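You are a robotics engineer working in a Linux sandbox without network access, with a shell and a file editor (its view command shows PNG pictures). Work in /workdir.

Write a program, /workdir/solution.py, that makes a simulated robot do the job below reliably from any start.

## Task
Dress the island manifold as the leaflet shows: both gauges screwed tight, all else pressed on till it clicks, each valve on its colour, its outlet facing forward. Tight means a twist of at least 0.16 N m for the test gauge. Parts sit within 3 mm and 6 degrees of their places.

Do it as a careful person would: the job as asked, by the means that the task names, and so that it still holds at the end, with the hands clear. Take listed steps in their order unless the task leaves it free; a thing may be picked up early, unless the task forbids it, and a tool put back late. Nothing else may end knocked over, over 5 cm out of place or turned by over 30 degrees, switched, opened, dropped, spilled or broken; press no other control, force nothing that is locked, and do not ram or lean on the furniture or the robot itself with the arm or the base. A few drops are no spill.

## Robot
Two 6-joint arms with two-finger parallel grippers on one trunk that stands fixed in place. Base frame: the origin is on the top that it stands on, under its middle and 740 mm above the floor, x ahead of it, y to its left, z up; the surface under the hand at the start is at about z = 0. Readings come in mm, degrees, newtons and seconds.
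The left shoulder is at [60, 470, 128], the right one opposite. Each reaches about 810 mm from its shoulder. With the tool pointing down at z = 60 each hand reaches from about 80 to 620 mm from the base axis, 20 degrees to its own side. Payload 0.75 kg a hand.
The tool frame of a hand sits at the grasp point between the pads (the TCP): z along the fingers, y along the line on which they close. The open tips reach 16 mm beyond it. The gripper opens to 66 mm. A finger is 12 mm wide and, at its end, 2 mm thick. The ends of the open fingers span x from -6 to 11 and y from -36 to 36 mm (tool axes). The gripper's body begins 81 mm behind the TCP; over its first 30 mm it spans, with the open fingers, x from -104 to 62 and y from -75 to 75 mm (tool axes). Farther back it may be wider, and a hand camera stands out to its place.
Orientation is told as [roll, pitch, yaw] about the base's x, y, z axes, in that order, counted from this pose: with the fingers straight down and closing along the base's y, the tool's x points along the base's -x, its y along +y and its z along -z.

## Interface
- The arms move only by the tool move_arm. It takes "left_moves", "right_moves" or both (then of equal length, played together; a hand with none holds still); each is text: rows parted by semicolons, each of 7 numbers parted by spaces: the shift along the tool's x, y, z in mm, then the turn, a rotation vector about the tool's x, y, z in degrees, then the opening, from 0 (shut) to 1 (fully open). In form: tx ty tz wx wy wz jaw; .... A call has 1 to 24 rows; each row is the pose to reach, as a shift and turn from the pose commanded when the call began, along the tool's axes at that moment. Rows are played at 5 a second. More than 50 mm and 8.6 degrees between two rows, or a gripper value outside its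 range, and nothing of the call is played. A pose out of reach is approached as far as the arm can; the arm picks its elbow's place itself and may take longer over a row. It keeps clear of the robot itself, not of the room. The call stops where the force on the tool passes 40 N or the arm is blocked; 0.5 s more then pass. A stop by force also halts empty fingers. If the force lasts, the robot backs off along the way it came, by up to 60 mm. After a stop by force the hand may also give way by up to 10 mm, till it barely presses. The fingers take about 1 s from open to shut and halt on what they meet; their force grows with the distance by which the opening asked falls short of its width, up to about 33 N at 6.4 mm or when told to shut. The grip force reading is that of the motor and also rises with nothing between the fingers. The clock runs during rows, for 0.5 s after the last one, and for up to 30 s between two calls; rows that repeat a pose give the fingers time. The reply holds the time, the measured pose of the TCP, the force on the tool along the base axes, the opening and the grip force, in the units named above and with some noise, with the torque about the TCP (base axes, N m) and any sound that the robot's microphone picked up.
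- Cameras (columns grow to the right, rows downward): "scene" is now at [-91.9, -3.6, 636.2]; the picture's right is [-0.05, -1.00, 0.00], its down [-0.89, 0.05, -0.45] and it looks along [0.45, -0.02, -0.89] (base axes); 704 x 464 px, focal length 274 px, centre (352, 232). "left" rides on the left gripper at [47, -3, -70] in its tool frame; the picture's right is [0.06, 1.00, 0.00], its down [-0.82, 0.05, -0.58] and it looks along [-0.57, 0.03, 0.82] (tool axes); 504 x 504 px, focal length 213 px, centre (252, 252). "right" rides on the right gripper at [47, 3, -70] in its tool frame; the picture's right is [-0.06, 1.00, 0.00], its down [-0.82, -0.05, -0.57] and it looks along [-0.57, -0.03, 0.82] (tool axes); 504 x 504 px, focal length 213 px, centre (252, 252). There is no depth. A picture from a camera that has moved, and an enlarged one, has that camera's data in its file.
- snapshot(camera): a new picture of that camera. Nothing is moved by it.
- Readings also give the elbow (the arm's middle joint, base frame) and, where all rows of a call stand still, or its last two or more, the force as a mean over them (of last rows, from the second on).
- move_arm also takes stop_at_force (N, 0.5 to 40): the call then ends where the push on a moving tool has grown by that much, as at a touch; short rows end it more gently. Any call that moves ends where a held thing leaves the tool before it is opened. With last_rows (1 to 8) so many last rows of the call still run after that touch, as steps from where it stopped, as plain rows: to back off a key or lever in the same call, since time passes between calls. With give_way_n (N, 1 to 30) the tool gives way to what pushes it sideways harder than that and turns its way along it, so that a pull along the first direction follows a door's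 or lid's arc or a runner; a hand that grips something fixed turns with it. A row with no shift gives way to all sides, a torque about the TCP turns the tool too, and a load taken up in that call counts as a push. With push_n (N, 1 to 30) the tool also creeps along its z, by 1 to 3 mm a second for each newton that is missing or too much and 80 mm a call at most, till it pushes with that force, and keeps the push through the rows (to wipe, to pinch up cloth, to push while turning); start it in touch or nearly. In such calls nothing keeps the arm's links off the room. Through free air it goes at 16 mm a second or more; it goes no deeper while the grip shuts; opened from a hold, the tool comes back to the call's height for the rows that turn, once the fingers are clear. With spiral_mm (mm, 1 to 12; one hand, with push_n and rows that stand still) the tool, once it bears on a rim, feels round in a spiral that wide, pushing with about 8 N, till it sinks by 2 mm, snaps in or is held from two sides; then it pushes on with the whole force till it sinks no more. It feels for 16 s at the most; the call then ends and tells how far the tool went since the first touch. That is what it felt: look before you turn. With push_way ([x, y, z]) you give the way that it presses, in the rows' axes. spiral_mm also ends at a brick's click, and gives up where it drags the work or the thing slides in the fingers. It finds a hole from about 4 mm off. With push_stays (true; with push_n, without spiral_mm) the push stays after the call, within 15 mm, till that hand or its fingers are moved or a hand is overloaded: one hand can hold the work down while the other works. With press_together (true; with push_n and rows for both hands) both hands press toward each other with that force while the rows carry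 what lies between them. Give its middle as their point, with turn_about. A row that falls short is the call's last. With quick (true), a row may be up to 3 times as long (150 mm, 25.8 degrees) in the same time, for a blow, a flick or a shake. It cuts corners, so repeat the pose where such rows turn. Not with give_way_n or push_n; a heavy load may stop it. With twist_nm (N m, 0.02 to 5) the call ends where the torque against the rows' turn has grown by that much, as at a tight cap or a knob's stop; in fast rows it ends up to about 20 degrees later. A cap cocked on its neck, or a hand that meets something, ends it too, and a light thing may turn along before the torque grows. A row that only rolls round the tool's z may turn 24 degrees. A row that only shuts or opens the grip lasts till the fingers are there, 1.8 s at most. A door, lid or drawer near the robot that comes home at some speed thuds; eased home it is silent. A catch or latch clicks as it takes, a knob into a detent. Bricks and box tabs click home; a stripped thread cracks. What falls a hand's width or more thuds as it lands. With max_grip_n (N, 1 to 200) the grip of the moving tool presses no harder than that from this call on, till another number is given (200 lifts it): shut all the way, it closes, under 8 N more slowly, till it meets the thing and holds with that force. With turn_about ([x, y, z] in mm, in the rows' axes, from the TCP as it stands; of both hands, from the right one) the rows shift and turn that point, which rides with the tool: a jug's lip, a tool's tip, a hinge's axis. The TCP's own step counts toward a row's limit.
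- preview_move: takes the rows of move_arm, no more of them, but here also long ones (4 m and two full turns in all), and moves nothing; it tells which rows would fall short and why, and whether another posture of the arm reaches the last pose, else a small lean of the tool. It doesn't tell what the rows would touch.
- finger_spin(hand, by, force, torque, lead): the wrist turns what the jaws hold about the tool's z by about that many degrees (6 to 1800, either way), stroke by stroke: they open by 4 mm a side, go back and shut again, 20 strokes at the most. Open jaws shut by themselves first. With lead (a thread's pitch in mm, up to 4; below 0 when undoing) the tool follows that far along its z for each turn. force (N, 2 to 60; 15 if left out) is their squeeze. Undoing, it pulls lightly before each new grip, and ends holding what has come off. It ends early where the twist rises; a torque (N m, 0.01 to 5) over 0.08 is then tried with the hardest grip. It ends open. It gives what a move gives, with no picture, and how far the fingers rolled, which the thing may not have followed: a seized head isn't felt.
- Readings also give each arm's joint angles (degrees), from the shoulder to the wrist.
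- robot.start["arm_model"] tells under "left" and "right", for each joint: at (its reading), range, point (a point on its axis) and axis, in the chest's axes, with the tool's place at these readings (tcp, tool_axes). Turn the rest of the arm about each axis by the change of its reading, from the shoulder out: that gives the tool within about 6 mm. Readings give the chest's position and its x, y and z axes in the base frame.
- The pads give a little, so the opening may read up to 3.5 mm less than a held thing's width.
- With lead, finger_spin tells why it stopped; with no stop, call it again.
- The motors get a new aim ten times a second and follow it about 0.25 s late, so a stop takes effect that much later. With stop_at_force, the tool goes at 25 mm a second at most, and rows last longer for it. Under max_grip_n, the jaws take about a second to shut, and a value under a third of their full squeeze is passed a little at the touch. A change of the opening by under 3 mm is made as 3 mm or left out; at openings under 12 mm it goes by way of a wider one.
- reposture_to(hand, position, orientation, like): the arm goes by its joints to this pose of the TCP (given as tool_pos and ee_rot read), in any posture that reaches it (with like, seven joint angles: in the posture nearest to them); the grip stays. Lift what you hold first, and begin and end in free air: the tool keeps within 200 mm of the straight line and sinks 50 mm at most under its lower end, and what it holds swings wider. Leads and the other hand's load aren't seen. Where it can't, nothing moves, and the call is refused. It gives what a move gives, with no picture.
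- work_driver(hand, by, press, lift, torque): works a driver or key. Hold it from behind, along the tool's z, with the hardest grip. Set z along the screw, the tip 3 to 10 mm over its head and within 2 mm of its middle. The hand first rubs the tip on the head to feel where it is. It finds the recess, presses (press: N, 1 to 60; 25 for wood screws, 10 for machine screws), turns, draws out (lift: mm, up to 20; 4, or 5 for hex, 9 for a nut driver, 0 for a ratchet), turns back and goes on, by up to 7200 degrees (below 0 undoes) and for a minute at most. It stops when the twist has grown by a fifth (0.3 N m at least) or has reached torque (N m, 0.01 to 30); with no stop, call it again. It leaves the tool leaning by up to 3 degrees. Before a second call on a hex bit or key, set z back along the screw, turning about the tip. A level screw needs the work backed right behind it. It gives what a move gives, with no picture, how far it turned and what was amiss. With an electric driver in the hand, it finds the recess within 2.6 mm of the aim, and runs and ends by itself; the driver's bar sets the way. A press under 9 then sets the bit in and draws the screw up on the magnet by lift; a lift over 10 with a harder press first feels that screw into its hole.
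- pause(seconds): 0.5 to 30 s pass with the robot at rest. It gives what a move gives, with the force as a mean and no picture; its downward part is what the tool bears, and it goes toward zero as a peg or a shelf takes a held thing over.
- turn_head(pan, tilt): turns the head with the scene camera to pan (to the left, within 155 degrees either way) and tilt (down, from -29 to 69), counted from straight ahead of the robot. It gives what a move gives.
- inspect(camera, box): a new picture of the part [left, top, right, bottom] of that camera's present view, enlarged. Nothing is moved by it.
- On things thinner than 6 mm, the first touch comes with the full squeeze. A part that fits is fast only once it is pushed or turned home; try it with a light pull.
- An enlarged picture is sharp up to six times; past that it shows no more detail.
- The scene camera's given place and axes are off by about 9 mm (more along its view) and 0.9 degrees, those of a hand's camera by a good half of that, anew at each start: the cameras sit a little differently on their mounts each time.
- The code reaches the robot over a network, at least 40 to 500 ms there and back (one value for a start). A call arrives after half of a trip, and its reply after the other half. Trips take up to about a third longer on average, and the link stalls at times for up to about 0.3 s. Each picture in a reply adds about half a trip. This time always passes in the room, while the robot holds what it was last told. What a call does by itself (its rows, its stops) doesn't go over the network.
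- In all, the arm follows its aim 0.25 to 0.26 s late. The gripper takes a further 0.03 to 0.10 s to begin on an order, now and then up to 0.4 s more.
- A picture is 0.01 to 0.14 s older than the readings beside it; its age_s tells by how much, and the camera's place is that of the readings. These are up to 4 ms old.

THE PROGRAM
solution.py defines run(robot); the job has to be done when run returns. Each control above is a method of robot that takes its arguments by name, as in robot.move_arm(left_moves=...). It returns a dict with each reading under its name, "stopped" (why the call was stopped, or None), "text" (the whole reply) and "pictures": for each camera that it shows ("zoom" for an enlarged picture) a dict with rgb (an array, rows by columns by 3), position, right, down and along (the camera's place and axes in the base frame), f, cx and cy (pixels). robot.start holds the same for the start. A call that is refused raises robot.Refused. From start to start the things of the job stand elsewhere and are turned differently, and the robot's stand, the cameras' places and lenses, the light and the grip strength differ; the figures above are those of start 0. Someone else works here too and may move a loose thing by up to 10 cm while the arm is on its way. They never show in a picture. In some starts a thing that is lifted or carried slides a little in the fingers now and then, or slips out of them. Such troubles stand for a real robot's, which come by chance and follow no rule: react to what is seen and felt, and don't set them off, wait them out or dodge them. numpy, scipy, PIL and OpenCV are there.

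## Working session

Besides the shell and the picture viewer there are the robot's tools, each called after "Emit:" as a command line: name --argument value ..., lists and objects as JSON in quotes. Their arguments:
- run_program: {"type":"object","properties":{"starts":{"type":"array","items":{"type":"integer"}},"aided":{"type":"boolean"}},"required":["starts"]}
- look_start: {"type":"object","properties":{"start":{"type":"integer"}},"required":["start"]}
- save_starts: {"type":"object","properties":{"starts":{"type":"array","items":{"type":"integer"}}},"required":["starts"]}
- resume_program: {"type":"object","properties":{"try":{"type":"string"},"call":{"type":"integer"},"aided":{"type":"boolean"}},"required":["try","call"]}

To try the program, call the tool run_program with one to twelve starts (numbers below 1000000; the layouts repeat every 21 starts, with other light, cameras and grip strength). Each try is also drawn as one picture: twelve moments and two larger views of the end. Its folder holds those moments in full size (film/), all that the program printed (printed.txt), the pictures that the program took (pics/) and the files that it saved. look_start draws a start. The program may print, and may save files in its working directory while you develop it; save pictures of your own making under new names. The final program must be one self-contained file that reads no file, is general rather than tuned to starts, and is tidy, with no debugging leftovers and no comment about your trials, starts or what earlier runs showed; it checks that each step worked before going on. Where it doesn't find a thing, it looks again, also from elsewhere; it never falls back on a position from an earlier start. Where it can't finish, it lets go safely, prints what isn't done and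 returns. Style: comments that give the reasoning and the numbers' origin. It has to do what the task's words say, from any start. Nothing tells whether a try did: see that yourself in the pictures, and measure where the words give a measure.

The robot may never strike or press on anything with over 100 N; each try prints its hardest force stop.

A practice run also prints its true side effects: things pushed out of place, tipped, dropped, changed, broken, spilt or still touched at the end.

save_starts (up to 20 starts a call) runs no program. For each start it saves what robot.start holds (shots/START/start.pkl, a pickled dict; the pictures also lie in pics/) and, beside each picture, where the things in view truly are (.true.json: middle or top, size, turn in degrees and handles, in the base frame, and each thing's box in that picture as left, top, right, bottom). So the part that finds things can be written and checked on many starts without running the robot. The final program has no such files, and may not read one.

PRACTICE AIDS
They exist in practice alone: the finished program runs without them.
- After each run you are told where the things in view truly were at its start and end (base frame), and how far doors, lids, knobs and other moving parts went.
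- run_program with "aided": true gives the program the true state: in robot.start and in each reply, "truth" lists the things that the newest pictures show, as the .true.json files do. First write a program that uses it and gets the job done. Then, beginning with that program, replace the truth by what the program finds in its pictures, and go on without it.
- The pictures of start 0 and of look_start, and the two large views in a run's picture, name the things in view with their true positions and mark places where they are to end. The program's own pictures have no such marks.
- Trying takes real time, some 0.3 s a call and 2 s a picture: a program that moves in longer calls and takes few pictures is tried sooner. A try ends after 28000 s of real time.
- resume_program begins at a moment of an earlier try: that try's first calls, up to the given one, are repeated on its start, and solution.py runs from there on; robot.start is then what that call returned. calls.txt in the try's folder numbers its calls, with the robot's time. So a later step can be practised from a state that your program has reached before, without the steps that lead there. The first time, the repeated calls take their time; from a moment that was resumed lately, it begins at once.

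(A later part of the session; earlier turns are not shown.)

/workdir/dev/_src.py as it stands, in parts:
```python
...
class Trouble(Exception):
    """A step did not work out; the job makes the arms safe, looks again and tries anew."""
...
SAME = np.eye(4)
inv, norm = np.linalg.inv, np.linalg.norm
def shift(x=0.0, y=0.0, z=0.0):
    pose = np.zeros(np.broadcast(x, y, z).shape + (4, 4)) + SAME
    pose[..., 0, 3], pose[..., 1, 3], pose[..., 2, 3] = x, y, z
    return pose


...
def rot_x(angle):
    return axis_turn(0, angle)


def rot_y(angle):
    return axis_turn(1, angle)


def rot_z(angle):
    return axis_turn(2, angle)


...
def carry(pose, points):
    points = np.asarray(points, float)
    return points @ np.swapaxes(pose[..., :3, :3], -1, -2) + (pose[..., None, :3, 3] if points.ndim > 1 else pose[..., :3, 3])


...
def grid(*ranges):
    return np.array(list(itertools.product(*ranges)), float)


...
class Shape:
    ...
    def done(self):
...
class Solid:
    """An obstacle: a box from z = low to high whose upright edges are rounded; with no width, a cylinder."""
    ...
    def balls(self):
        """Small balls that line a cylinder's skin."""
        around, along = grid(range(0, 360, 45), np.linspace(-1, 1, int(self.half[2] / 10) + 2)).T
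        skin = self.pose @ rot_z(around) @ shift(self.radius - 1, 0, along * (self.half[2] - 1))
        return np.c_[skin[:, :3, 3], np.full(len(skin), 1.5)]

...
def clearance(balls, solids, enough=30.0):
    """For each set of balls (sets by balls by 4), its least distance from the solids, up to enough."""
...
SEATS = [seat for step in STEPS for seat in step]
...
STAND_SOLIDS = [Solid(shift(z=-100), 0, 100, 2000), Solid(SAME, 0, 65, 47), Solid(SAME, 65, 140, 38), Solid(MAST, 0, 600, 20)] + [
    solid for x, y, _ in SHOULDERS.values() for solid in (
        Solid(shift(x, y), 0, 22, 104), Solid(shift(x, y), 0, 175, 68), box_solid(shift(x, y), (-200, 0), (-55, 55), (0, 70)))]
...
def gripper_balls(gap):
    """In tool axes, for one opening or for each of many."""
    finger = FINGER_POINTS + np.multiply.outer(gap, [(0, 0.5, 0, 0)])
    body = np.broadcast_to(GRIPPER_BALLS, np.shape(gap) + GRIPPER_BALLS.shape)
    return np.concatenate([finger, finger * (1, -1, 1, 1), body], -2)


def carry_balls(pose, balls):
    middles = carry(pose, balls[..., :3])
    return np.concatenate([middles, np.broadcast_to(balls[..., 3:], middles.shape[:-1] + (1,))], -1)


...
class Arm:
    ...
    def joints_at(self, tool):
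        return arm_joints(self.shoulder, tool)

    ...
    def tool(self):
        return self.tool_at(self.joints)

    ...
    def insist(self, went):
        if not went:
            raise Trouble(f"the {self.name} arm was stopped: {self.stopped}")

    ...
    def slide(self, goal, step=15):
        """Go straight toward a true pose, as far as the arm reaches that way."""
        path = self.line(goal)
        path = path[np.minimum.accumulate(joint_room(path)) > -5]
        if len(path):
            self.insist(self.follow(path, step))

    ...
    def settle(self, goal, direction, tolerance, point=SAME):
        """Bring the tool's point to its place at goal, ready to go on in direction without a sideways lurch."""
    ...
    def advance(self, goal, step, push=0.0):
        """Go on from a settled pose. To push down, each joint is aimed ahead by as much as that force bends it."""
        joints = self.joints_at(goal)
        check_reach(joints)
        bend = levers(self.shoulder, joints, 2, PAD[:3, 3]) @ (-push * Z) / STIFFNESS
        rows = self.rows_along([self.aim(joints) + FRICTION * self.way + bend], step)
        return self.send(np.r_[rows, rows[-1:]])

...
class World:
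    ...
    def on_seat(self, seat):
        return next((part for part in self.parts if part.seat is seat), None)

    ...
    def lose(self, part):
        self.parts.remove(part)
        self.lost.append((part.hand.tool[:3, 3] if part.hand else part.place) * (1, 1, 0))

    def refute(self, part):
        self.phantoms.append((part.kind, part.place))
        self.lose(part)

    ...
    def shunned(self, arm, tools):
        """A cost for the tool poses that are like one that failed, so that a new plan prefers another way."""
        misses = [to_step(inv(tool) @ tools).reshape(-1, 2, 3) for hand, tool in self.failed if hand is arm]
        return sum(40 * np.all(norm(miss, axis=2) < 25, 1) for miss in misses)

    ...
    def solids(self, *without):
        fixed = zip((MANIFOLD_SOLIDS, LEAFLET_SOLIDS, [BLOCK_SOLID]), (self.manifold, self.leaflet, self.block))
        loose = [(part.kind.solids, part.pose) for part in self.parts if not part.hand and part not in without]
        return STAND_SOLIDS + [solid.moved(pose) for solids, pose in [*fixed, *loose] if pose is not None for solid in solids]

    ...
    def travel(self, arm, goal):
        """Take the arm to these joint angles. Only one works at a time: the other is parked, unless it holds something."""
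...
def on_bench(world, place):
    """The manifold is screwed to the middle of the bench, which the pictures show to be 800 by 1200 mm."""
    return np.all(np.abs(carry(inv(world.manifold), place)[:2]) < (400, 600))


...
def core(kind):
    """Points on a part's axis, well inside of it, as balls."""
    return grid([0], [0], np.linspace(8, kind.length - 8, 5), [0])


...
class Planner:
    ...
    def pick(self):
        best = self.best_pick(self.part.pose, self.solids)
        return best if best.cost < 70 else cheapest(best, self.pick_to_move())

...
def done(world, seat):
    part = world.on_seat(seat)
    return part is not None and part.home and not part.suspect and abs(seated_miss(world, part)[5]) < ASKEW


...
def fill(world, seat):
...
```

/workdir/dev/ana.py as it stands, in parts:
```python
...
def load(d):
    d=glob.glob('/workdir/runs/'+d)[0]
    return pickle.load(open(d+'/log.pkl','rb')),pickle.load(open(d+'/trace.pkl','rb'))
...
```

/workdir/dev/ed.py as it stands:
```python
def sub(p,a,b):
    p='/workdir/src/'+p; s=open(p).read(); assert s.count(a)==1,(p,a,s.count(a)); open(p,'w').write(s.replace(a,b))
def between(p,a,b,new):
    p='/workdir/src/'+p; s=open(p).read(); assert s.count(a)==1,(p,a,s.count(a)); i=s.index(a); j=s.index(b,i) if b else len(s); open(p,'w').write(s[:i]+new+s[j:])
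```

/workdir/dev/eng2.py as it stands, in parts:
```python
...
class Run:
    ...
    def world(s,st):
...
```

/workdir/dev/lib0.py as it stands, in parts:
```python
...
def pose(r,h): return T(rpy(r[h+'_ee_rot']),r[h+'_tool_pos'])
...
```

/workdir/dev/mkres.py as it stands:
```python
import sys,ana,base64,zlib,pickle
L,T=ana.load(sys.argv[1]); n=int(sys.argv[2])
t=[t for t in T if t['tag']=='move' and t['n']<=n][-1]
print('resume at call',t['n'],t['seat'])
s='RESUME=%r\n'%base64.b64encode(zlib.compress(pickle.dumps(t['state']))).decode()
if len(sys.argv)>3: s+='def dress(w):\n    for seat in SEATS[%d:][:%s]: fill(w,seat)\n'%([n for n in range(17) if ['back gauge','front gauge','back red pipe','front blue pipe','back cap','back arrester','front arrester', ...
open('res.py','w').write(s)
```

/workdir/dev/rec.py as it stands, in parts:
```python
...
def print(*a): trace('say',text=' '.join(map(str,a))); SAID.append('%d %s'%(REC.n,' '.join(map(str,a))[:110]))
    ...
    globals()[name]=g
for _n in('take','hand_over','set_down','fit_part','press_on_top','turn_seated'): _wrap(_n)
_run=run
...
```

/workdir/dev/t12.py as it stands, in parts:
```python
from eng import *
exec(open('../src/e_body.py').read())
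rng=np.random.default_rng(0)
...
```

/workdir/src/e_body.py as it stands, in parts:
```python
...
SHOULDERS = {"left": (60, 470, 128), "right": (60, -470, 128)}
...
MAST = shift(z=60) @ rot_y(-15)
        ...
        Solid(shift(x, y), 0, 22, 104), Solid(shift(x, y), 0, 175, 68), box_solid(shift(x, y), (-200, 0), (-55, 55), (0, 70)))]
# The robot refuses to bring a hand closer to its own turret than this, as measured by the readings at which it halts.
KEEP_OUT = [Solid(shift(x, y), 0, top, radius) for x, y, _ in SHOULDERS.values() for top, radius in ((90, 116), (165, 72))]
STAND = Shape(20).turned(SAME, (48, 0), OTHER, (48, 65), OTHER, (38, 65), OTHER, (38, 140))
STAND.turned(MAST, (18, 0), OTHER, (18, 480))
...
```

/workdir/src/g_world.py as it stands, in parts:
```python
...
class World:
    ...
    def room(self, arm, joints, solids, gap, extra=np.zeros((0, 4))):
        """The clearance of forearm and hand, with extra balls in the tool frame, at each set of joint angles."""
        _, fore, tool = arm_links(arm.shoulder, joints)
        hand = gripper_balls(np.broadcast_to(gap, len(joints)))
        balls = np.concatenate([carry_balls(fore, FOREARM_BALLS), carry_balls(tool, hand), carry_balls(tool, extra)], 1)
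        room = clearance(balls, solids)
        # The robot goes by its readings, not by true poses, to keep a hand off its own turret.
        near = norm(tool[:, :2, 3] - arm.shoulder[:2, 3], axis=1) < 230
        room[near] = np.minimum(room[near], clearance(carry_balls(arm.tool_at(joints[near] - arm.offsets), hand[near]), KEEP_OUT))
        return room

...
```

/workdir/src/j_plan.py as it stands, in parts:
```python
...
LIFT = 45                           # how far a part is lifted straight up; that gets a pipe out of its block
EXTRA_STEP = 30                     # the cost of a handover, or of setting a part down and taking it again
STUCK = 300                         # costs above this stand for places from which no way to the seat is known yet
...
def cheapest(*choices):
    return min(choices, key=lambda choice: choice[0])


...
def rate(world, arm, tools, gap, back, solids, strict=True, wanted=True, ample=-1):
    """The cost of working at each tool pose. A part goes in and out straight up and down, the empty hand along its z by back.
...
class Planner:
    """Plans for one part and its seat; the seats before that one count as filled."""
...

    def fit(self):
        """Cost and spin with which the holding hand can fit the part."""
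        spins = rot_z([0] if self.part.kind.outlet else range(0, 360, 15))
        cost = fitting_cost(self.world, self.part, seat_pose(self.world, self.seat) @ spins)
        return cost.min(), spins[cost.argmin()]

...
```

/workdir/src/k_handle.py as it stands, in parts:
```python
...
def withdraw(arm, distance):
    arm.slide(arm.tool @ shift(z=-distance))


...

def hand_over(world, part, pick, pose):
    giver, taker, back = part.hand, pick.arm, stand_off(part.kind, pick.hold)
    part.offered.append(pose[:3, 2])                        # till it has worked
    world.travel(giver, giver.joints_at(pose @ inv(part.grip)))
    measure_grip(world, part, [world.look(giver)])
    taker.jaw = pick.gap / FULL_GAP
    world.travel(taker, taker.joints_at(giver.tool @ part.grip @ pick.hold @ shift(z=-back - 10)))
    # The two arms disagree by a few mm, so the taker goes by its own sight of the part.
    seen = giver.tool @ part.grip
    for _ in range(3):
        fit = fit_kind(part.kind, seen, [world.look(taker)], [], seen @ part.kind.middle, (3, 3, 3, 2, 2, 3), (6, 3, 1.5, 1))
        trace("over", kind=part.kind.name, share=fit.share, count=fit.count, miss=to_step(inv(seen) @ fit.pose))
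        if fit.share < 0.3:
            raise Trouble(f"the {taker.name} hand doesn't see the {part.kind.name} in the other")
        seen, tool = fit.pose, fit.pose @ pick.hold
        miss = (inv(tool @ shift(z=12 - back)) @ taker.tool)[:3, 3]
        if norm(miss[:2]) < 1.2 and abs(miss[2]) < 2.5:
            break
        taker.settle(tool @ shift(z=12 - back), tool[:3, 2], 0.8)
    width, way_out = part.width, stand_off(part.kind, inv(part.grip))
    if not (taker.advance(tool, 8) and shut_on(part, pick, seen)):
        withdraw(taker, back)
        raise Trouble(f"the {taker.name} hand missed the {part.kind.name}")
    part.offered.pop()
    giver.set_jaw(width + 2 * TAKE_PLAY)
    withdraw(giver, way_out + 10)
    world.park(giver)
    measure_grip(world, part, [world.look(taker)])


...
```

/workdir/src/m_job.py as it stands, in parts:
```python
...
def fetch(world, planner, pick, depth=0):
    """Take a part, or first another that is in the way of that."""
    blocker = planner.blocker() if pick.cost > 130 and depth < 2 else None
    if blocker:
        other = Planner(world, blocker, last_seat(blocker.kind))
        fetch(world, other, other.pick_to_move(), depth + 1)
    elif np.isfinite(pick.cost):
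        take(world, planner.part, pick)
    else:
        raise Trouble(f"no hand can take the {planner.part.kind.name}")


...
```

View /tmp/a.png

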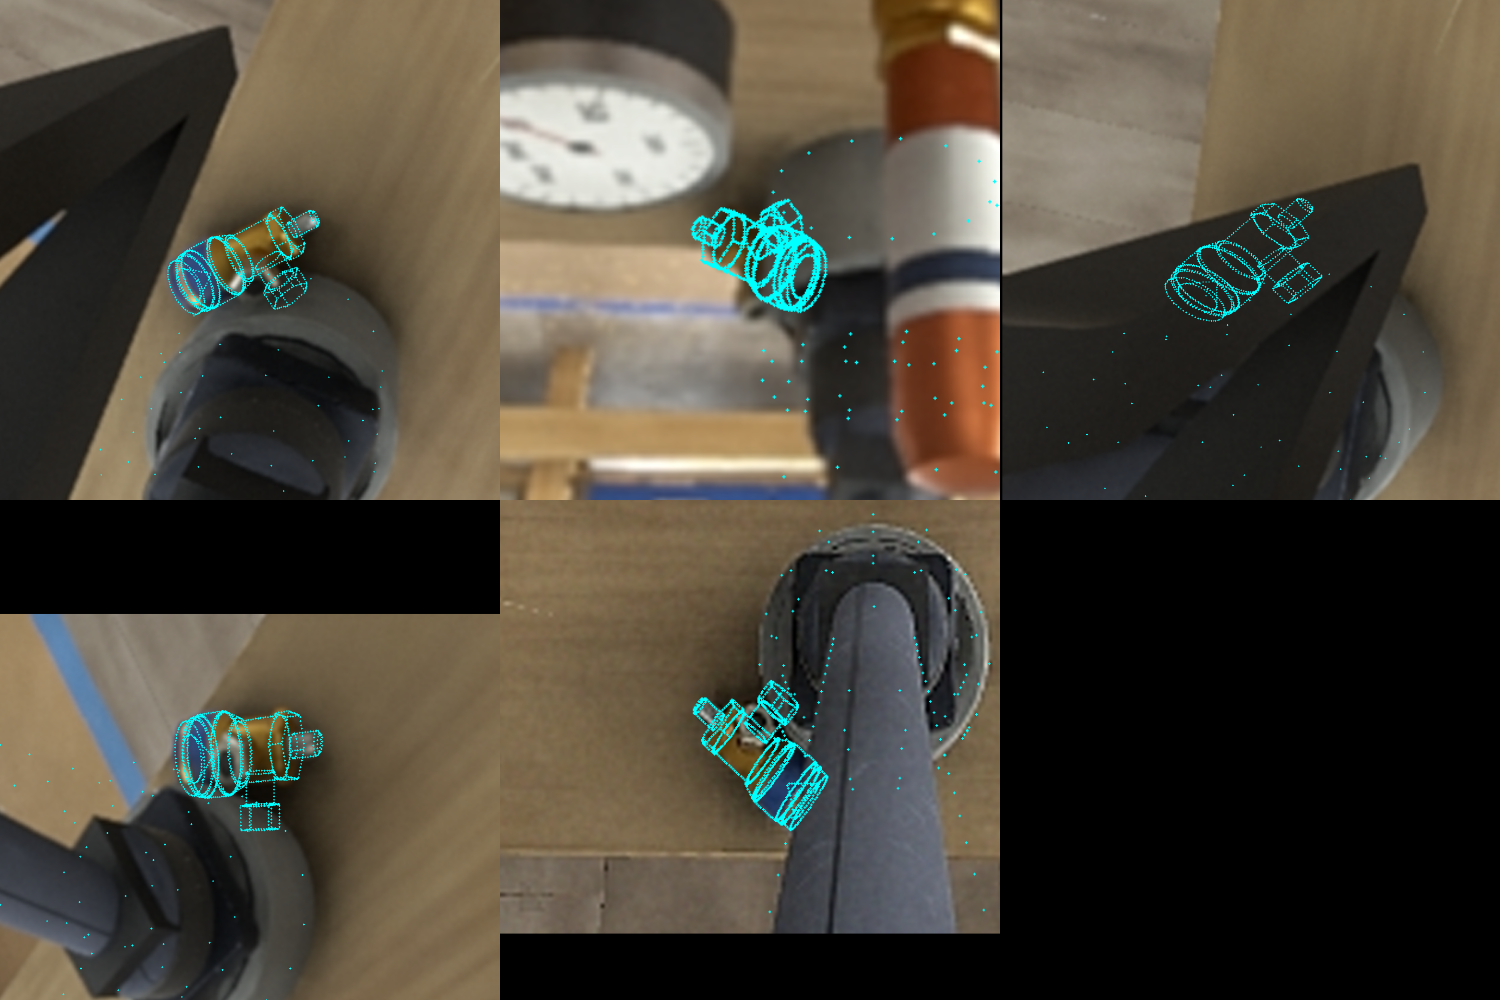

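```bash
cd /workdir/dev; export OMP_NUM_THREADS=1 OPENBLAS_NUM_THREADS=1
sed -n 1,97p ../src/a_geom.py; cat ed.py; cat build.py
```

```text
"""Dress the island manifold as its leaflet shows.

The hands first measure the manifold, and by it the errors of their own arms. Each loose part is found by its colours and
fitted by its edges. Then, in the leaflet's order, it is taken, passed to the other hand if that one fits it better, lined up
over its seat by sight, and screwed on till the wrist feels the twist, or pressed on till it clicks. Each step is checked, by
picture, by the fingers' gap or by the click, and what went wrong is looked for and done again.
"""

import collections
import contextlib
import functools
import heapq
import itertools

import cv2
import numpy as np
from scipy.optimize import least_squares
from scipy.spatial.transform import Rotation


class Trouble(Exception):
    """A step did not work out; the job makes the arms safe, looks again and tries anew."""


# --------------------------------------------------------------------------------------------------
# Poses: 4 x 4 matrices, or stacks of them. Lengths are in mm, angles in degrees, forces in N.
# --------------------------------------------------------------------------------------------------

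X, _, Z = np.eye(3)
SAME = np.eye(4)
inv, norm = np.linalg.inv, np.linalg.norm


def shift(x=0.0, y=0.0, z=0.0):
    pose = np.zeros(np.broadcast(x, y, z).shape + (4, 4)) + SAME
    pose[..., 0, 3], pose[..., 1, 3], pose[..., 2, 3] = x, y, z
    return pose


def axis_turn(axis, angle):
    i, j = (axis + 1) % 3, (axis + 2) % 3
    pose = np.zeros(np.shape(angle) + (4, 4)) + SAME
    pose[..., i, i] = pose[..., j, j] = np.cos(np.radians(angle))
    pose[..., j, i] = np.sin(np.radians(angle))
    pose[..., i, j] = -pose[..., j, i]
    return pose


def rot_x(angle):
    return axis_turn(0, angle)


def rot_y(angle):
    return axis_turn(1, angle)


def rot_z(angle):
    return axis_turn(2, angle)


def from_step(step):
    """The pose of a step: a shift and a rotation vector, as in a row of move_arm."""
    step = np.asarray(step, float)
    pose = shift(*step.T[:3])
    pose[..., :3, :3] = Rotation.from_rotvec(step[..., 3:], degrees=True).as_matrix()
    return pose


def to_step(pose):
    return np.concatenate([pose[..., :3, 3], Rotation.from_matrix(pose[..., :3, :3]).as_rotvec(degrees=True)], -1)


def carry(pose, points):
    points = np.asarray(points, float)
    return points @ np.swapaxes(pose[..., :3, :3], -1, -2) + (pose[..., None, :3, 3] if points.ndim > 1 else pose[..., :3, 3])


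def unit(vector):
    return vector / np.maximum(norm(vector, axis=-1, keepdims=True), 1e-9)


def angle_between(a, b):
    return np.degrees(np.arccos(np.clip(np.sum(unit(a) * unit(b), -1), -1, 1)))


def bearing(x, y):
    return np.degrees(np.arctan2(y, x))


def grid(*ranges):
    return np.array(list(itertools.product(*ranges)), float)


def span(half, step):
    return np.arange(-round(half / step), round(half / step) + 1) * step


def sub(p,a,b):
    p='/workdir/src/'+p; s=open(p).read(); assert s.count(a)==1,(p,a,s.count(a)); open(p,'w').write(s.replace(a,b))
def between(p,a,b,new):
    p='/workdir/src/'+p; s=open(p).read(); assert s.count(a)==1,(p,a,s.count(a)); i=s.index(a); j=s.index(b,i) if b else len(s); open(p,'w').write(s[:i]+new+s[j:])
import sys,glob,os,re
def source(): return '\n\n\n'.join(open(f).read().strip('\n') for f in sorted(glob.glob('/workdir/src/*.py')))+'\n'
def final(): return ''.join(l for l in source().splitlines(True) if not re.match(r'\s*trace\(',l))
if __name__=='__main__':
    if sys.argv[1:]==['final']: s=final()
    else:
        s=source()
        for f in sys.argv[1:]: s+='\n\n'+open('/workdir/dev/'+f).read()
    compile(s,'solution.py','exec'); open('/workdir/solution.py','w').write(s); print(len(s.split('\n')),'lines')
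```

```bash
cd /workdir/dev; export OMP_NUM_THREADS=1 OPENBLAS_NUM_THREADS=1
python3 - <<'E'
from ed import *
sub('j_plan.py','''    def fit(self):
        """Cost and spin''','''    def push(self):
        """How the shut fingertips best push the part out into the open: the cost, the arm, its tool's first and last pose."""
        part, best = self.part, (np.inf, None, None, None)
        heading, tilt, roll, room = grid(range(0, 360, 30), range(0, 46, 15), range(0, 360, 45), (8, 16, 24)).T
        tips = rot_z(heading) @ rot_y(180 + tilt) @ rot_z(roll) @ shift(-3, 0, -16)
        for way in carry(rot_z(range(0, 360, 15)), X):
            pushed = shift(*np.outer(way, np.linspace(10, NUDGE, 4))) @ part.pose
            free = clearance(carry_balls(pushed, core(part.kind)), self.solids[1:], 60.0)
            if free.min() > 9 and on_bench(self.world, part.place + 2 * NUDGE * way):
                rear = np.min((carry(part.pose, part.kind.balls[:, :3]) - part.place) @ way)
                first, last = (shift(*(part.place * (1, 1, 0) + 6 * Z + np.outer(rear + ahead, way)).T) @ tips
                               for ahead in (-room, NUDGE + 0 * room))
                for arm in self.world.arms:
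                    cost = rate(self.world, arm, first, 0, LIFT, self.world.solids()) + self.world.shunned(arm, first) - free[-1]
                    cost += rate(self.world, arm, last, 0, LIFT, self.solids, wanted=np.isfinite(cost))
                    best = cheapest(best, (cost.min(), arm, first[cost.argmin()], last[cost.argmin()]))
        return best

    def fit(self):
        """Cost and spin''')
sub('j_plan.py','''EXTRA_STEP = 30 ''','''NUDGE = 45                          # how far a part that no hand can take is pushed: room for the open fingers
EXTRA_STEP = 30 ''')
sub('k_handle.py','''def hand_over(world''','''def nudge(world, part, arm, first, last):
    """Push a part over the bench. It swings and rolls as it likes, so it has to be found anew."""
    arm.jaw = 0.0
    world.failed.append((arm, first))                       # if it has to be pushed again, then another way
    world.travel(arm, arm.joints_at(first @ shift(z=-LIFT)))
    world.lose(part)
    arm.settle(first @ shift(z=-12), first[:3, 2], 1.5)
    arm.insist(arm.advance(first, 6))
    arm.slide(last, 5)
    withdraw(arm, LIFT)


def hand_over(world''')
sub('m_job.py','''    else:
        raise Trouble(f"no hand can take the {planner.part.kind.name}")''','''    elif np.isfinite((push := planner.push())[0]):
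        nudge(world, planner.part, *push[1:])
    else:
        world.refute(planner.part)                          # a second look may show it to lie otherwise, or elsewhere
        raise Trouble(f"no hand can take the {planner.part.kind.name}")''')
sub('m_job.py','"""Take a part, or first another that is in the way of that."""','"""Take a part, or first another that is in the way of that. One that lies too close to something is pushed clear."""')
E
cat > t121.py <<'E'
from eng2 import *
R=Run('041_start111')
mv=[t for t in R.T if t['tag']=='move']
w=R.world(mv[-1]['state'])
p=[p for p in w.parts if p.kind.name=='blue valve'][0]
t=time.time(); r=Planner(w,p,SEATS[9]).push(); print(time.time()-t)
print(r[0],r[1] and r[1].name); print(r[2]); print(r[3])
E
python3 t121.py
```

```text
3.3347854614257812
-10.519254814368654 left
[[  0.75  -0.5    0.43 -70.85]
 [ -0.43  -0.87  -0.25  10.34]
 [  0.5    0.    -0.87  18.36]
 [  0.     0.     0.     1.  ]]
[[  0.75  -0.5    0.43 -36.35]
 [ -0.43  -0.87  -0.25  70.1 ]
 [  0.5    0.    -0.87  18.36]
 [  0.     0.     0.     1.  ]]
```

```bash
cd /workdir/dev; export OMP_NUM_THREADS=1 OPENBLAS_NUM_THREADS=1
sed -i "s/for _n in('take',/for _n in('nudge','take',/" rec.py; python3 build.py rec.py res.py; python3 lint.py 130
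```

```text
2751 lines
undefined []
Counter({110: 133, 120: 121, 130: 9})
```

Emit:
resume_program --try "040_start111" --call 718

```text
start 111: the program ran to its end; ended at 1565 s after 89 calls; force stops 0; side effects: none; picture: runs/042_start111/film.png
truly, at the start (base frame, mm): red banded valve middle [194.0, 249.0, 12.0], turned 63.0 degrees; red handwheel middle [147.0, -316.0, 10.0], turned -160.0 degrees; yellow banded valve middle [220.0, 119.0, 32.0], turned 47.0 degrees; red handwheel middle [255.0, -398.0, 10.0], turned 9.0 degrees; blue banded valve middle [436.0, 122.0, 12.0], turned 116.0 degrees; blue handwheel middle [196.0, -178.0, 10.0], turned -27.0 degrees; green banded valve middle [535.0, 263.0, 12.0], turned -172.0 degrees; blue handwheel middle [183.0, -404.0, 10.0], turned 77.0 degrees; white banded valve middle [200.0, 359.0, 12.0], turned 169.0 degrees; blue handwheel middle [139.0, -104.0, 10.0], turned -135.0 degrees; test gauge middle [438.0, -45.0, 25.0], turned 162.0 degrees; water hammer arrester middle [298.0, 250.0, 13.0], turned -30.0 degrees; red supply pipe middle [422.0, 355.0, 61.0], turned -69.0 degrees; test gauge middle [471.0, -284.0, 25.0], turned -164.0 degrees; water hammer arrester middle [296.0, -267.0, 13.0], turned 52.0 degrees; blue supply pipe middle [442.0, 303.0, 61.0], turned -69.0 degrees
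truly, at the end (base frame, mm): red banded valve middle [354.0, -26.0, 99.0], turned -90.0 degrees; red handwheel middle [147.0, -316.0, 10.0], turned -160.0 degrees; yellow banded valve middle [355.0, -85.0, 98.0], turned -92.0 degrees; red handwheel middle [255.0, -398.0, 10.0], turned 9.0 degrees; blue banded valve middle [-39.0, 50.0, 19.0], turned -38.0 degrees; blue handwheel middle [196.0, -178.0, 10.0], turned -27.0 degrees; green banded valve middle [535.0, 263.0, 12.0], turned -172.0 degrees; blue handwheel middle [183.0, -404.0, 10.0], turned 77.0 degrees; white banded valve middle [200.0, 359.0, 12.0], turned 169.0 degrees; blue handwheel middle [139.0, -104.0, 10.0], turned -135.0 degrees; test gauge middle [278.0, 100.0, 91.0], turned -168.0 degrees; water hammer arrester middle [278.0, 35.0, 113.0], turned -179.0 degrees; red supply pipe middle [362.0, 160.0, 121.0], turned -107.0 degrees; test gauge middle [362.0, 100.0, 91.0], turned 91.0 degrees; water hammer arrester middle [362.0, 35.0, 113.0], turned 94.0 degrees; blue supply pipe middle [278.0, 160.0, 121.0], turned -31.0 degrees
52 front blue valve: the left arm was stopped: out of reach
72 front blue valve: the left arm was stopped: out of reach
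83 front blue valve: the left arm was stopped: out of reach
89 Not done: back yellow valve, front blue valve, front green valve, front white valve, back red handwheel on the
calls 89 pics 26 sim 1565 cpu 41 real 124
```

```bash
cd /workdir/dev; export OMP_NUM_THREADS=1 OPENBLAS_NUM_THREADS=1
python3 ana.py 042_start111 | cut -c1-170 | head -20; python3 - <<'E'
import ana
L,T=ana.load('042_start111')
for e in L:
    if e.get('stopped') or 'out of reach' in e.get('text',''):
        print(e['n'],e['stack'][-4:],e['left_tool_pos'],e['left_ee_rot']); print(e['text'][:500]); print()
E
```

```text
47 1447 nudge blue valve [-33, 53, 12]  | calls 5 pics 0 sim 20 cpu 0
52 SAY front blue valve: the left arm was stopped: out of reach | calls 2 pics 1
54 1468 take blue valve [-35, 53, 12] ('left', 111) | calls 11 pics 1 sim 26 cpu 5
65 1494 take blue valve [-35, 51, 12] ('left', 133) | calls 3 pics 1 sim 8 cpu 3
68 1502 nudge blue valve [-31, 54, 12]  | calls 4 pics 0 sim 15 cpu 0
72 SAY front blue valve: the left arm was stopped: out of reach | calls 2 pics 1
74 1520 take blue valve [-30, 49, 12] ('left', 174) | calls 5 pics 1 sim 15 cpu 3
79 1534 nudge blue valve [-31, 55, 12]  | calls 4 pics 0 sim 16 cpu 0
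83 SAY front blue valve: the left arm was stopped: out of reach | calls 6 pics 0
89 SAY Not done: back yellow valve, front blue valve, front green valve, front white valve, back red handwheel on the red valve, back red handwheel on the ye | calls 0 pi
52 ['nudge', 'settle', 'creep_to', 'send'] [-68.0, 17.1, 54.8] [0.0, 31.7, 154.3]
time: 1466.5
left_tool_pos: [-68.0, 17.1, 54.8]
left_ee_rot: [0.0, 31.7, 154.3]
left_force: [-0.7, -0.4, 3.6]
left_wrist_torque: [0.21, -0.04, 0.14]
left_finger_gap: 0.0
left_gripper_force: 25.8
left_joint angles: [118.7, 29.0, 0.0, 88.1, -34.3, 68.7, -72.6]
left_elbow: [-35.2, 297.0, 362.1]
left hand out of reach, approached as far as the arm can: row 3 (row 3: the arm would meet the robot's body; short by 9.0 mm and 1.0 degrees)
right_tool_pos: [271.9, -495.3, 288.2]
right_ee_rot: [0.0, -0.3, 

64 ['take', 'reach_for', 'advance', 'send'] [-22.8, 79.5, 38.4] [-17.4, -48.2, -116.9]
time: 1492.3
left_tool_pos: [-22.8, 79.5, 38.4]
left_ee_rot: [-17.4, -48.2, -116.9]
left_force: [-0.2, 7.4, 3.5]
left_wrist_torque: [0.01, 0.1, -0.25]
left_finger_gap: 32.0
left_gripper_force: 0.0
left_joint angles: [83.2, 11.6, 0.0, 132.9, 87.9, 40.0, -116.3]
left_elbow: [74.0, 352.0, 410.0]
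left hand out of reach, approached as far as the arm can: row 2 (row 2: the arm would meet the robot's body; short by 4.0 mm and 0.0 degrees)
right_tool_pos: [271.8, -495.3, 288.9]
right_ee_rot: [0.1, -0.5,

72 ['nudge', 'settle', 'creep_to', 'send'] [-58.5, 34.8, 54.4] [-2.2, 30.8, 123.2]
time: 1517.8
left_tool_pos: [-58.5, 34.8, 54.4]
left_ee_rot: [-2.2, 30.8, 123.2]
left_force: [3.4, 6.7, 1.1]
left_wrist_torque: [-0.08, 0.16, -0.14]
left_finger_gap: 0.0
left_gripper_force: 25.8
left_joint angles: [117.1, 18.1, 0.0, 106.3, -38.5, 48.2, -94.8]
left_elbow: [-8.0, 337.1, 394.8]
left hand out of reach, approached as far as the arm can: row 2 (row 2: the arm would meet the robot's body; short by 13.0 mm and 0.0 degrees)
right_tool_pos: [271.6, -495.3, 289.2]
right_ee_rot: [0.1, -0.6,

83 ['nudge', 'settle', 'creep_to', 'send'] [-66.6, 23.6, 40.9] [-37.5, 32.2, 98.4]
time: 1550.9
left_tool_pos: [-66.6, 23.6, 40.9]
left_ee_rot: [-37.5, 32.2, 98.4]
left_force: [-0.4, 0.2, 4.3]
left_wrist_torque: [0.15, -0.04, 0.22]
left_finger_gap: 0.0
left_gripper_force: 25.7
left_joint angles: [124.3, 33.3, 0.0, 91.6, -50.4, 72.6, -102.5]
left_elbow: [-61.0, 293.0, 346.0]
left hand out of reach, approached as far as the arm can: row 7 (row 7: the arm would meet the robot's body; short by 4.0 mm and 0.0 degrees)
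right_tool_pos: [271.5, -495.3, 289.4]
right_ee_rot: [0.1, -0.6,
```

```bash
cd /workdir/dev; export OMP_NUM_THREADS=1 OPENBLAS_NUM_THREADS=1
cat > t122.py <<'E'
from eng2 import *
import re
R=Run('042_start111')
for e in R.L:
    if "robot's body" in e.get('text',''):
        r,p,y=e['left_ee_rot']; T=shift(*e['left_tool_pos'])@rot_z(y)@rot_y(p)@rot_x(r)@rot_y(180)
        b=carry_balls(T,gripper_balls(e['left_finger_gap']))
        rad=np.hypot(b[:,0],b[:,1])-b[:,3]
        print(e['n'],[ (lo,round(rad[(b[:,2]>=lo)&(b[:,2]<hi)].min(),1) if ((b[:,2]>=lo)&(b[:,2]<hi)).any() else None) for lo,hi in((0,30),(30,50),(50,70),(70,90),(90,120),(120,160))], 'mast',clearance(b[None],STAND_SOLIDS[3:4],100.))
w=R.world([t for t in R.T if t['tag']=='move'][-1]['state']); a=w.arms[0]; print(a.tool[:3,3]-a.read[:3,3],a.offsets)
E
python3 t122.py
```

```text
52 [(0, None), (30, np.float64(55.7)), (50, np.float64(56.4)), (70, np.float64(60.6)), (90, np.float64(67.6)), (120, np.float64(51.0))] mast [6.83]
64 [(0, np.float64(62.1)), (30, np.float64(61.8)), (50, np.float64(64.2)), (70, np.float64(69.0)), (90, np.float64(77.8)), (120, np.float64(96.8))] mast [44.48]
72 [(0, None), (30, np.float64(54.3)), (50, np.float64(54.8)), (70, np.float64(56.0)), (90, np.float64(60.8)), (120, np.float64(49.1))] mast [8.42]
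83 [(0, np.float64(59.3)), (30, np.float64(55.3)), (50, np.float64(62.7)), (70, np.float64(71.3)), (90, np.float64(81.4)), (120, np.float64(74.8))] mast [37.07]
[ 8.38 -3.19 -5.33] [-0.62 -0.08  0.05 -1.12 -4.04  2.91]
```

```bash
cd /workdir/dev; export OMP_NUM_THREADS=1 OPENBLAS_NUM_THREADS=1
python3 - <<'E'
from ed import *
between('e_body.py','# The robot refuses to bring','STAND = Shape','''# The robot refuses to bring a hand closer to turrets and mast than this, as measured by the readings at which it halts.
KEEP_OUT = [Solid(SAME, 0, 80, 60), Solid(MAST, 0, 600, 30)] + [
    Solid(shift(x, y), 0, top, radius) for x, y, _ in SHOULDERS.values() for top, radius in ((90, 116), (165, 72))]
''')
sub('g_world.py','''keep a hand off its own turret.
        near = norm(tool[:, :2, 3] - arm.shoulder[:2, 3], axis=1) < 230''','''keep a hand off its own turret and the mast.
        near = (norm(tool[:, :2, 3] - arm.shoulder[:2, 3], axis=1) < 230) | (norm(tool[:, :2, 3], axis=1) < 140)''')
E
cat > t121.py <<'E'
from eng2 import *
R=Run('042_start111')
for mv in [t for t in R.T if t['tag']=='move']:
    w=R.world(mv['state']); w.failed=[]
    for p in [p for p in w.parts if p.kind.name=='blue valve']:
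        P=Planner(w,p,SEATS[9]); t=time.time(); r=P.push(); k=P.pick()
        print(mv['n'],p.place,p.pose[:3,0],'pick',k.cost,'push',r[0],r[1] and r[1].name, *(() if r[2] is None else (r[2][:3,3],r[2][:3,2],(r[3]-r[2])[:3,3])))
E
python3 t121.py
```

```text
47 [-33.39  53.44  12.46] [ 0.78 -0.61 -0.12] pick inf push 34.35570889205396 right [-72.14   4.67  18.36] [ 0.5  -0.   -0.87] [34.5  59.76  0.  ]
54 [-35.44  52.89  12.46] [0.03 0.04 1.  ] pick inf push 28.483031186831447 right [-74.22   4.08  18.36] [ 0.5  -0.   -0.87] [34.5  59.76  0.  ]
65 [-35.44  50.89  12.46] [0.03 0.04 1.  ] pick inf push 30.52676561237207 right [-74.22   2.08  18.36] [ 0.5  -0.   -0.87] [34.5  59.76  0.  ]
68 [-31.19  54.05  12.46] [ 0.78 -0.61 -0.12] pick inf push inf None
74 [-29.91  49.23  12.46] [0.04 0.04 1.  ] pick inf push 48.84617271735178 right [-71.27  -2.34  15.81] [ 0.71 -0.   -0.71] [34.5  59.76  0.  ]
79 [-31.12  54.88  12.46] [-0.79  0.6  -0.12] pick inf push inf None
```

```bash
cd /workdir/dev; export OMP_NUM_THREADS=1 OPENBLAS_NUM_THREADS=1; python3 build.py rec.py res.py; python3 lint.py 130
```

```text
2752 lines
undefined []
Counter({110: 134, 120: 121, 130: 9})
```

Emit:
resume_program --try "040_start111" --call 718

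```text
start 111: the program ran to its end; ended at 1674 s after 55 calls; force stops 0; side effects: none; picture: runs/043_start111/film.png
truly, at the start (base frame, mm): red banded valve middle [194.0, 249.0, 12.0], turned 63.0 degrees; red handwheel middle [147.0, -316.0, 10.0], turned -160.0 degrees; yellow banded valve middle [220.0, 119.0, 32.0], turned 47.0 degrees; red handwheel middle [255.0, -398.0, 10.0], turned 9.0 degrees; blue banded valve middle [436.0, 122.0, 12.0], turned 116.0 degrees; blue handwheel middle [196.0, -178.0, 10.0], turned -27.0 degrees; green banded valve middle [535.0, 263.0, 12.0], turned -172.0 degrees; blue handwheel middle [183.0, -404.0, 10.0], turned 77.0 degrees; white banded valve middle [200.0, 359.0, 12.0], turned 169.0 degrees; blue handwheel middle [139.0, -104.0, 10.0], turned -135.0 degrees; test gauge middle [438.0, -45.0, 25.0], turned 162.0 degrees; water hammer arrester middle [298.0, 250.0, 13.0], turned -30.0 degrees; red supply pipe middle [422.0, 355.0, 61.0], turned -69.0 degrees; test gauge middle [471.0, -284.0, 25.0], turned -164.0 degrees; water hammer arrester middle [296.0, -267.0, 13.0], turned 52.0 degrees; blue supply pipe middle [442.0, 303.0, 61.0], turned -69.0 degrees
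truly, at the end (base frame, mm): red banded valve middle [354.0, -26.0, 99.0], turned -90.0 degrees; red handwheel middle [147.0, -316.0, 10.0], turned -160.0 degrees; yellow banded valve middle [355.0, -85.0, 98.0], turned -92.0 degrees; red handwheel middle [255.0, -398.0, 10.0], turned 9.0 degrees; blue banded valve middle [-39.0, 50.0, 19.0], turned -38.0 degrees; blue handwheel middle [196.0, -178.0, 10.0], turned -27.0 degrees; green banded valve middle [535.0, 263.0, 12.0], turned -172.0 degrees; blue handwheel middle [183.0, -404.0, 10.0], turned 77.0 degrees; white banded valve middle [200.0, 359.0, 12.0], turned 169.0 degrees; blue handwheel middle [139.0, -104.0, 10.0], turned -135.0 degrees; test gauge middle [278.0, 100.0, 91.0], turned -168.0 degrees; water hammer arrester middle [278.0, 35.0, 113.0], turned -179.0 degrees; red supply pipe middle [362.0, 160.0, 121.0], turned -107.0 degrees; test gauge middle [362.0, 100.0, 91.0], turned 91.0 degrees; water hammer arrester middle [362.0, 35.0, 113.0], turned 94.0 degrees; blue supply pipe middle [278.0, 160.0, 121.0], turned -31.0 degrees
50 front blue valve: the right arm finds no free way
51 front blue valve: the right arm finds no free way
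52 front blue valve: the right arm finds no free way
53 front blue valve: the right arm finds no free way
54 front blue valve: the right arm finds no free way
55 Not done: back yellow valve, front blue valve, front green valve, front white valve, back red handwheel on the
calls 55 pics 21 sim 1674 cpu 234 real 360
```

```bash
cd /workdir/dev; export OMP_NUM_THREADS=1 OPENBLAS_NUM_THREADS=1
python3 - <<'E'
from ed import *
between('j_plan.py','    def push(self):','    def fit(self):','')
between('j_plan.py','NUDGE = 45','EXTRA_STEP = 30 ','')
between('k_handle.py','def nudge(','def hand_over(world','')
between('m_job.py','    elif np.isfinite((push :=','    else:\n        world.refute','')
sub('m_job.py',' One that lies too close to something is pushed clear."""','"""')
E
sed -i "s/for _n in('nudge','take',/for _n in('take',/" rec.py
diff -r ../src_v7 ../src; python3 build.py final; python3 lint.py 130; rm -rf ../src_v8; cp -r ../src ../src_v8
```

```text
diff -r ../src_v7/e_body.py ../src/e_body.py
80,81c80,82
< # The robot refuses to bring a hand closer to its own turret than this, as measured by the readings at which it halts.
< KEEP_OUT = [Solid(shift(x, y), 0, top, radius) for x, y, _ in SHOULDERS.values() for top, radius in ((90, 116), (165, 72))]
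---
> # The robot refuses to bring a hand closer to turrets and mast than this, as measured by the readings at which it halts.
> KEEP_OUT = [Solid(SAME, 0, 80, 60), Solid(MAST, 0, 600, 30)] + [
>     Solid(shift(x, y), 0, top, radius) for x, y, _ in SHOULDERS.values() for top, radius in ((90, 116), (165, 72))]
diff -r ../src_v7/g_world.py ../src/g_world.py
39c39
<         self.jolted = False                                 # it was home, but a hand may have pulled it loose since
---
>         self.suspect = False                                # it was home, but a hand has knocked it or it looks too high
76c76
<                 next((wheel for wheel in fitted if wheel.seat.on is part.seat), part).jolted = True
---
>                 next((wheel for wheel in fitted if wheel.seat.on is part.seat), part).suspect = True
166,167c166,167
<         # The robot goes by its readings, not by true poses, to keep a hand off its own turret.
<         near = norm(tool[:, :2, 3] - arm.shoulder[:2, 3], axis=1) < 230
---
>         # The robot goes by its readings, not by true poses, to keep a hand off its own turret and the mast.
>         near = (norm(tool[:, :2, 3] - arm.shoulder[:2, 3], axis=1) < 230) | (norm(tool[:, :2, 3], axis=1) < 140)
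diff -r ../src_v7/i_find.py ../src/i_find.py
221,223c221,223
< def scene_tiles(world):
<     """The bench as the head sees it, enlarged about three times."""
<     return [world.look_scene(np.array([x, y, 0.0]), (250, 180)) for x in (130, 450) for y in (400, 0, -400)]
---
> def scene_tiles(world, *rows):
>     """Strips across the bench as the head sees them, enlarged about three times."""
>     return [world.look_scene(np.array([x, y, 0.0]), (250, 180)) for x in rows for y in (400, 0, -400)]
262c262
<     points = carry(world.manifold, grid(range(-340, 330, 7), range(-595, 596, 7), range(10, 110, 7)))
---
>     points = carry(world.manifold, grid(span(392, 7), span(595, 7), range(10, 110, 7)))
309c309
<     views = scene_tiles(world) + list(views)
---
>     views = scene_tiles(world, 130, 450) + list(views)
314,315c314,315
<         arm = world.arms[int(target[1] < 0)]
<         if missing(world) and (station := lookout(world, arm, target)) is not None:
---
>         arm, aside = world.arms[int(target[1] < 0)], CHANCE.uniform(-25, 25, 3) * (1, 1, 0)     # no two searches see the same
>         if missing(world) and (station := lookout(world, arm, target + aside)) is not None:
319a320
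>         views += scene_tiles(world, 0)                      # a part that fell may have rolled in behind the mast
diff -r ../src_v7/l_fit.py ../src/l_fit.py
168c168
<     part.home = part.home and seated_miss(world, part)[2] < 2.5
---
>     part.suspect |= part.home and seated_miss(world, part)[2] > 2.5
233,234c233,234
<     press(arm, shift(z=-seated_miss(world, part)[2]) @ tool, 6, np.inf, clicks=2 if part.jolted and part.seat.on else 1)
<     part.home, part.jolted = part.home or arm.clicks > clicks, False
---
>     press(arm, shift(z=-seated_miss(world, part)[2]) @ tool, 6, np.inf, clicks=2 if part.suspect and part.seat.on else 1)
>     part.home, part.suspect = part.home or arm.clicks > clicks, False
254c254
<             part.home, part.jolted = screw(part, miss[2]), False
---
>             part.home, part.suspect = screw(part, miss[2]), False
diff -r ../src_v7/m_job.py ../src/m_job.py
16c16
<     return part is not None and part.home and not part.jolted and abs(seated_miss(world, part)[5]) < ASKEW
---
>     return part is not None and part.home and not part.suspect and abs(seated_miss(world, part)[5]) < ASKEW
54a55
>         world.refute(planner.part)                          # a second look may show it to lie otherwise, or elsewhere
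108c109
<         (turn_seated if seated.kind is GAUGE or (seated.home and not seated.jolted) else press_on_top)(world, seated)
---
>         (turn_seated if seated.kind is GAUGE or (seated.home and not seated.suspect) else press_on_top)(world, seated)
2631 lines
undefined []
Counter({110: 131, 120: 118, 130: 9})
```

```bash
cd /workdir/dev; export OMP_NUM_THREADS=1 OPENBLAS_NUM_THREADS=1
python3 ana.py 040_start111 | cut -c1-140 | grep -n yellow | head -12
```

```text
28:522 1006 take yellow valve [223, 120, 32] ('left', 76) | calls 13 pics 2 sim 35 cpu 2
29:535 SAY back yellow valve: the left arm was stopped: stopped in row 5 (left hand): the held thing left the tool; the commanded pose is now t
30:548 1053 take yellow valve [209, 114, 32] ('left', 72) | calls 11 pics 3 sim 32 cpu 3
31:559 1085 set_down yellow valve [210, 115, 32]  | calls 7 pics 1 sim 16 cpu 1
32:566 1102 take yellow valve [139, 225, 32] ('left', 29) | calls 10 pics 3 sim 17 cpu 1
33:576 1118 fit_part yellow valve [140, 225, 32]  | calls 31 pics 8 sim 51 cpu 9
34:607 1169 press_on_top yellow valve [367, -91, 101]  | calls 26 pics 4 sim 44 cpu 5
35:633 1214 press_on_top yellow valve [367, -91, 98]  | calls 22 pics 4 sim 33 cpu 5
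36:655 1247 press_on_top yellow valve [367, -91, 99]  | calls 24 pics 4 sim 38 cpu 4
37:679 1284 press_on_top yellow valve [367, -91, 98]  | calls 25 pics 4 sim 39 cpu 5
73:2315 SAY Not done: back yellow valve, front blue valve, front blue handwheel on the blue valve | calls 0 pics 0
```

```bash
cd /workdir/dev; export OMP_NUM_THREADS=1 OPENBLAS_NUM_THREADS=1
python3 mkres.py 040_start111 577 1; python3 build.py rec.py res.py
```

```text
resume at call 576 back yellow valve
2719 lines
```

Emit:
resume_program --try "040_start111" --call 576

```text
start 111: the program ran to its end; ended at 1188 s after 38 calls; force stops 0; side effects: none; picture: runs/044_start111/film.png
truly, at the start (base frame, mm): red banded valve middle [194.0, 249.0, 12.0], turned 63.0 degrees; red handwheel middle [147.0, -316.0, 10.0], turned -160.0 degrees; yellow banded valve middle [220.0, 119.0, 32.0], turned 47.0 degrees; red handwheel middle [255.0, -398.0, 10.0], turned 9.0 degrees; blue banded valve middle [436.0, 122.0, 12.0], turned 116.0 degrees; blue handwheel middle [196.0, -178.0, 10.0], turned -27.0 degrees; green banded valve middle [535.0, 263.0, 12.0], turned -172.0 degrees; blue handwheel middle [183.0, -404.0, 10.0], turned 77.0 degrees; white banded valve middle [200.0, 359.0, 12.0], turned 169.0 degrees; blue handwheel middle [139.0, -104.0, 10.0], turned -135.0 degrees; test gauge middle [438.0, -45.0, 25.0], turned 162.0 degrees; water hammer arrester middle [298.0, 250.0, 13.0], turned -30.0 degrees; red supply pipe middle [422.0, 355.0, 61.0], turned -69.0 degrees; test gauge middle [471.0, -284.0, 25.0], turned -164.0 degrees; water hammer arrester middle [296.0, -267.0, 13.0], turned 52.0 degrees; blue supply pipe middle [442.0, 303.0, 61.0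], turned -69.0 degrees
truly, at the end (base frame, mm): red banded valve middle [354.0, -26.0, 99.0], turned -90.0 degrees; red handwheel middle [147.0, -316.0, 10.0], turned -160.0 degrees; yellow banded valve middle [354.0, -85.0, 98.0], turned -90.0 degrees; red handwheel middle [255.0, -398.0, 10.0], turned 9.0 degrees; blue banded valve middle [124.0, 53.0, 12.0], turned 158.0 degrees; blue handwheel middle [196.0, -178.0, 10.0], turned -27.0 degrees; green banded valve middle [535.0, 263.0, 12.0], turned -172.0 degrees; blue handwheel middle [183.0, -404.0, 10.0], turned 77.0 degrees; white banded valve middle [200.0, 359.0, 12.0], turned 169.0 degrees; blue handwheel middle [139.0, -104.0, 10.0], turned -135.0 degrees; test gauge middle [278.0, 100.0, 91.0], turned -168.0 degrees; water hammer arrester middle [278.0, 35.0, 113.0], turned -179.0 degrees; red supply pipe middle [362.0, 160.0, 121.0], turned -107.0 degrees; test gauge middle [362.0, 100.0, 91.0], turned 91.0 degrees; water hammer arrester middle [362.0, 35.0, 113.0], turned 94.0 degrees; blue supply pipe middle [278.0, 160.0, 121.0], turned -31.0 degrees
38 Not done: front blue valve, front green valve, front white valve, back red handwheel on the red valve, back re
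calls 38 pics 9 sim 1188 cpu 11 real 61
```

```bash
cd /workdir/dev; export OMP_NUM_THREADS=1 OPENBLAS_NUM_THREADS=1
python3 mkres.py 040_start111 608; cat >> res.py <<'E'
def dress(w):
    p=w.on_seat(SEATS[8]); p.home=p.suspect=True
    fill(w,SEATS[8]); print('done',done(w,SEATS[8]),p.mended)
def wind_up(w): pass
E
python3 build.py rec.py res.py
```

```text
resume at call 607 back yellow valve
2721 lines
```

Emit:
resume_program --try "040_start111" --call 607

```text
start 111: the program ran to its end; ended at 1211 s after 26 calls; force stops 1, the hardest at 40 N; side effects: none; picture: runs/045_start111/film.png
truly, at the start (base frame, mm): red banded valve middle [194.0, 249.0, 12.0], turned 63.0 degrees; red handwheel middle [147.0, -316.0, 10.0], turned -160.0 degrees; yellow banded valve middle [220.0, 119.0, 32.0], turned 47.0 degrees; red handwheel middle [255.0, -398.0, 10.0], turned 9.0 degrees; blue banded valve middle [436.0, 122.0, 12.0], turned 116.0 degrees; blue handwheel middle [196.0, -178.0, 10.0], turned -27.0 degrees; green banded valve middle [535.0, 263.0, 12.0], turned -172.0 degrees; blue handwheel middle [183.0, -404.0, 10.0], turned 77.0 degrees; white banded valve middle [200.0, 359.0, 12.0], turned 169.0 degrees; blue handwheel middle [139.0, -104.0, 10.0], turned -135.0 degrees; test gauge middle [438.0, -45.0, 25.0], turned 162.0 degrees; water hammer arrester middle [298.0, 250.0, 13.0], turned -30.0 degrees; red supply pipe middle [422.0, 355.0, 61.0], turned -69.0 degrees; test gauge middle [471.0, -284.0, 25.0], turned -164.0 degrees; water hammer arrester middle [296.0, -267.0, 13.0], turned 52.0 degrees; blue supply pipe middle [442.0, 303.0, 61.0], turned -69.0 degrees
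truly, at the end (base frame, mm): red banded valve middle [354.0, -26.0, 99.0], turned -90.0 degrees; red handwheel middle [147.0, -316.0, 10.0], turned -160.0 degrees; yellow banded valve middle [355.0, -85.0, 98.0], turned -92.0 degrees; red handwheel middle [255.0, -398.0, 10.0], turned 9.0 degrees; blue banded valve middle [124.0, 53.0, 12.0], turned 158.0 degrees; blue handwheel middle [196.0, -178.0, 10.0], turned -27.0 degrees; green banded valve middle [535.0, 263.0, 12.0], turned -172.0 degrees; blue handwheel middle [183.0, -404.0, 10.0], turned 77.0 degrees; white banded valve middle [200.0, 359.0, 12.0], turned 169.0 degrees; blue handwheel middle [139.0, -104.0, 10.0], turned -135.0 degrees; test gauge middle [278.0, 100.0, 91.0], turned -168.0 degrees; water hammer arrester middle [278.0, 35.0, 113.0], turned -179.0 degrees; red supply pipe middle [362.0, 160.0, 121.0], turned -107.0 degrees; test gauge middle [362.0, 100.0, 91.0], turned 91.0 degrees; water hammer arrester middle [362.0, 35.0, 113.0], turned 94.0 degrees; blue supply pipe middle [278.0, 160.0, 121.0], turned -31.0 degrees
26 done True 1
calls 26 pics 5 sim 1210 cpu 6 real 28
```

```bash
cd /workdir/dev; export OMP_NUM_THREADS=1 OPENBLAS_NUM_THREADS=1
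python3 build.py final; python3 lint.py 130; grep -c "trace" ../solution.py; md5sum ../solution.py
```

```text
2631 lines
undefined []
Counter({110: 131, 120: 118, 130: 9})
0
dc7cd547d934b22da64a859ec5edae95  ../solution.py
```

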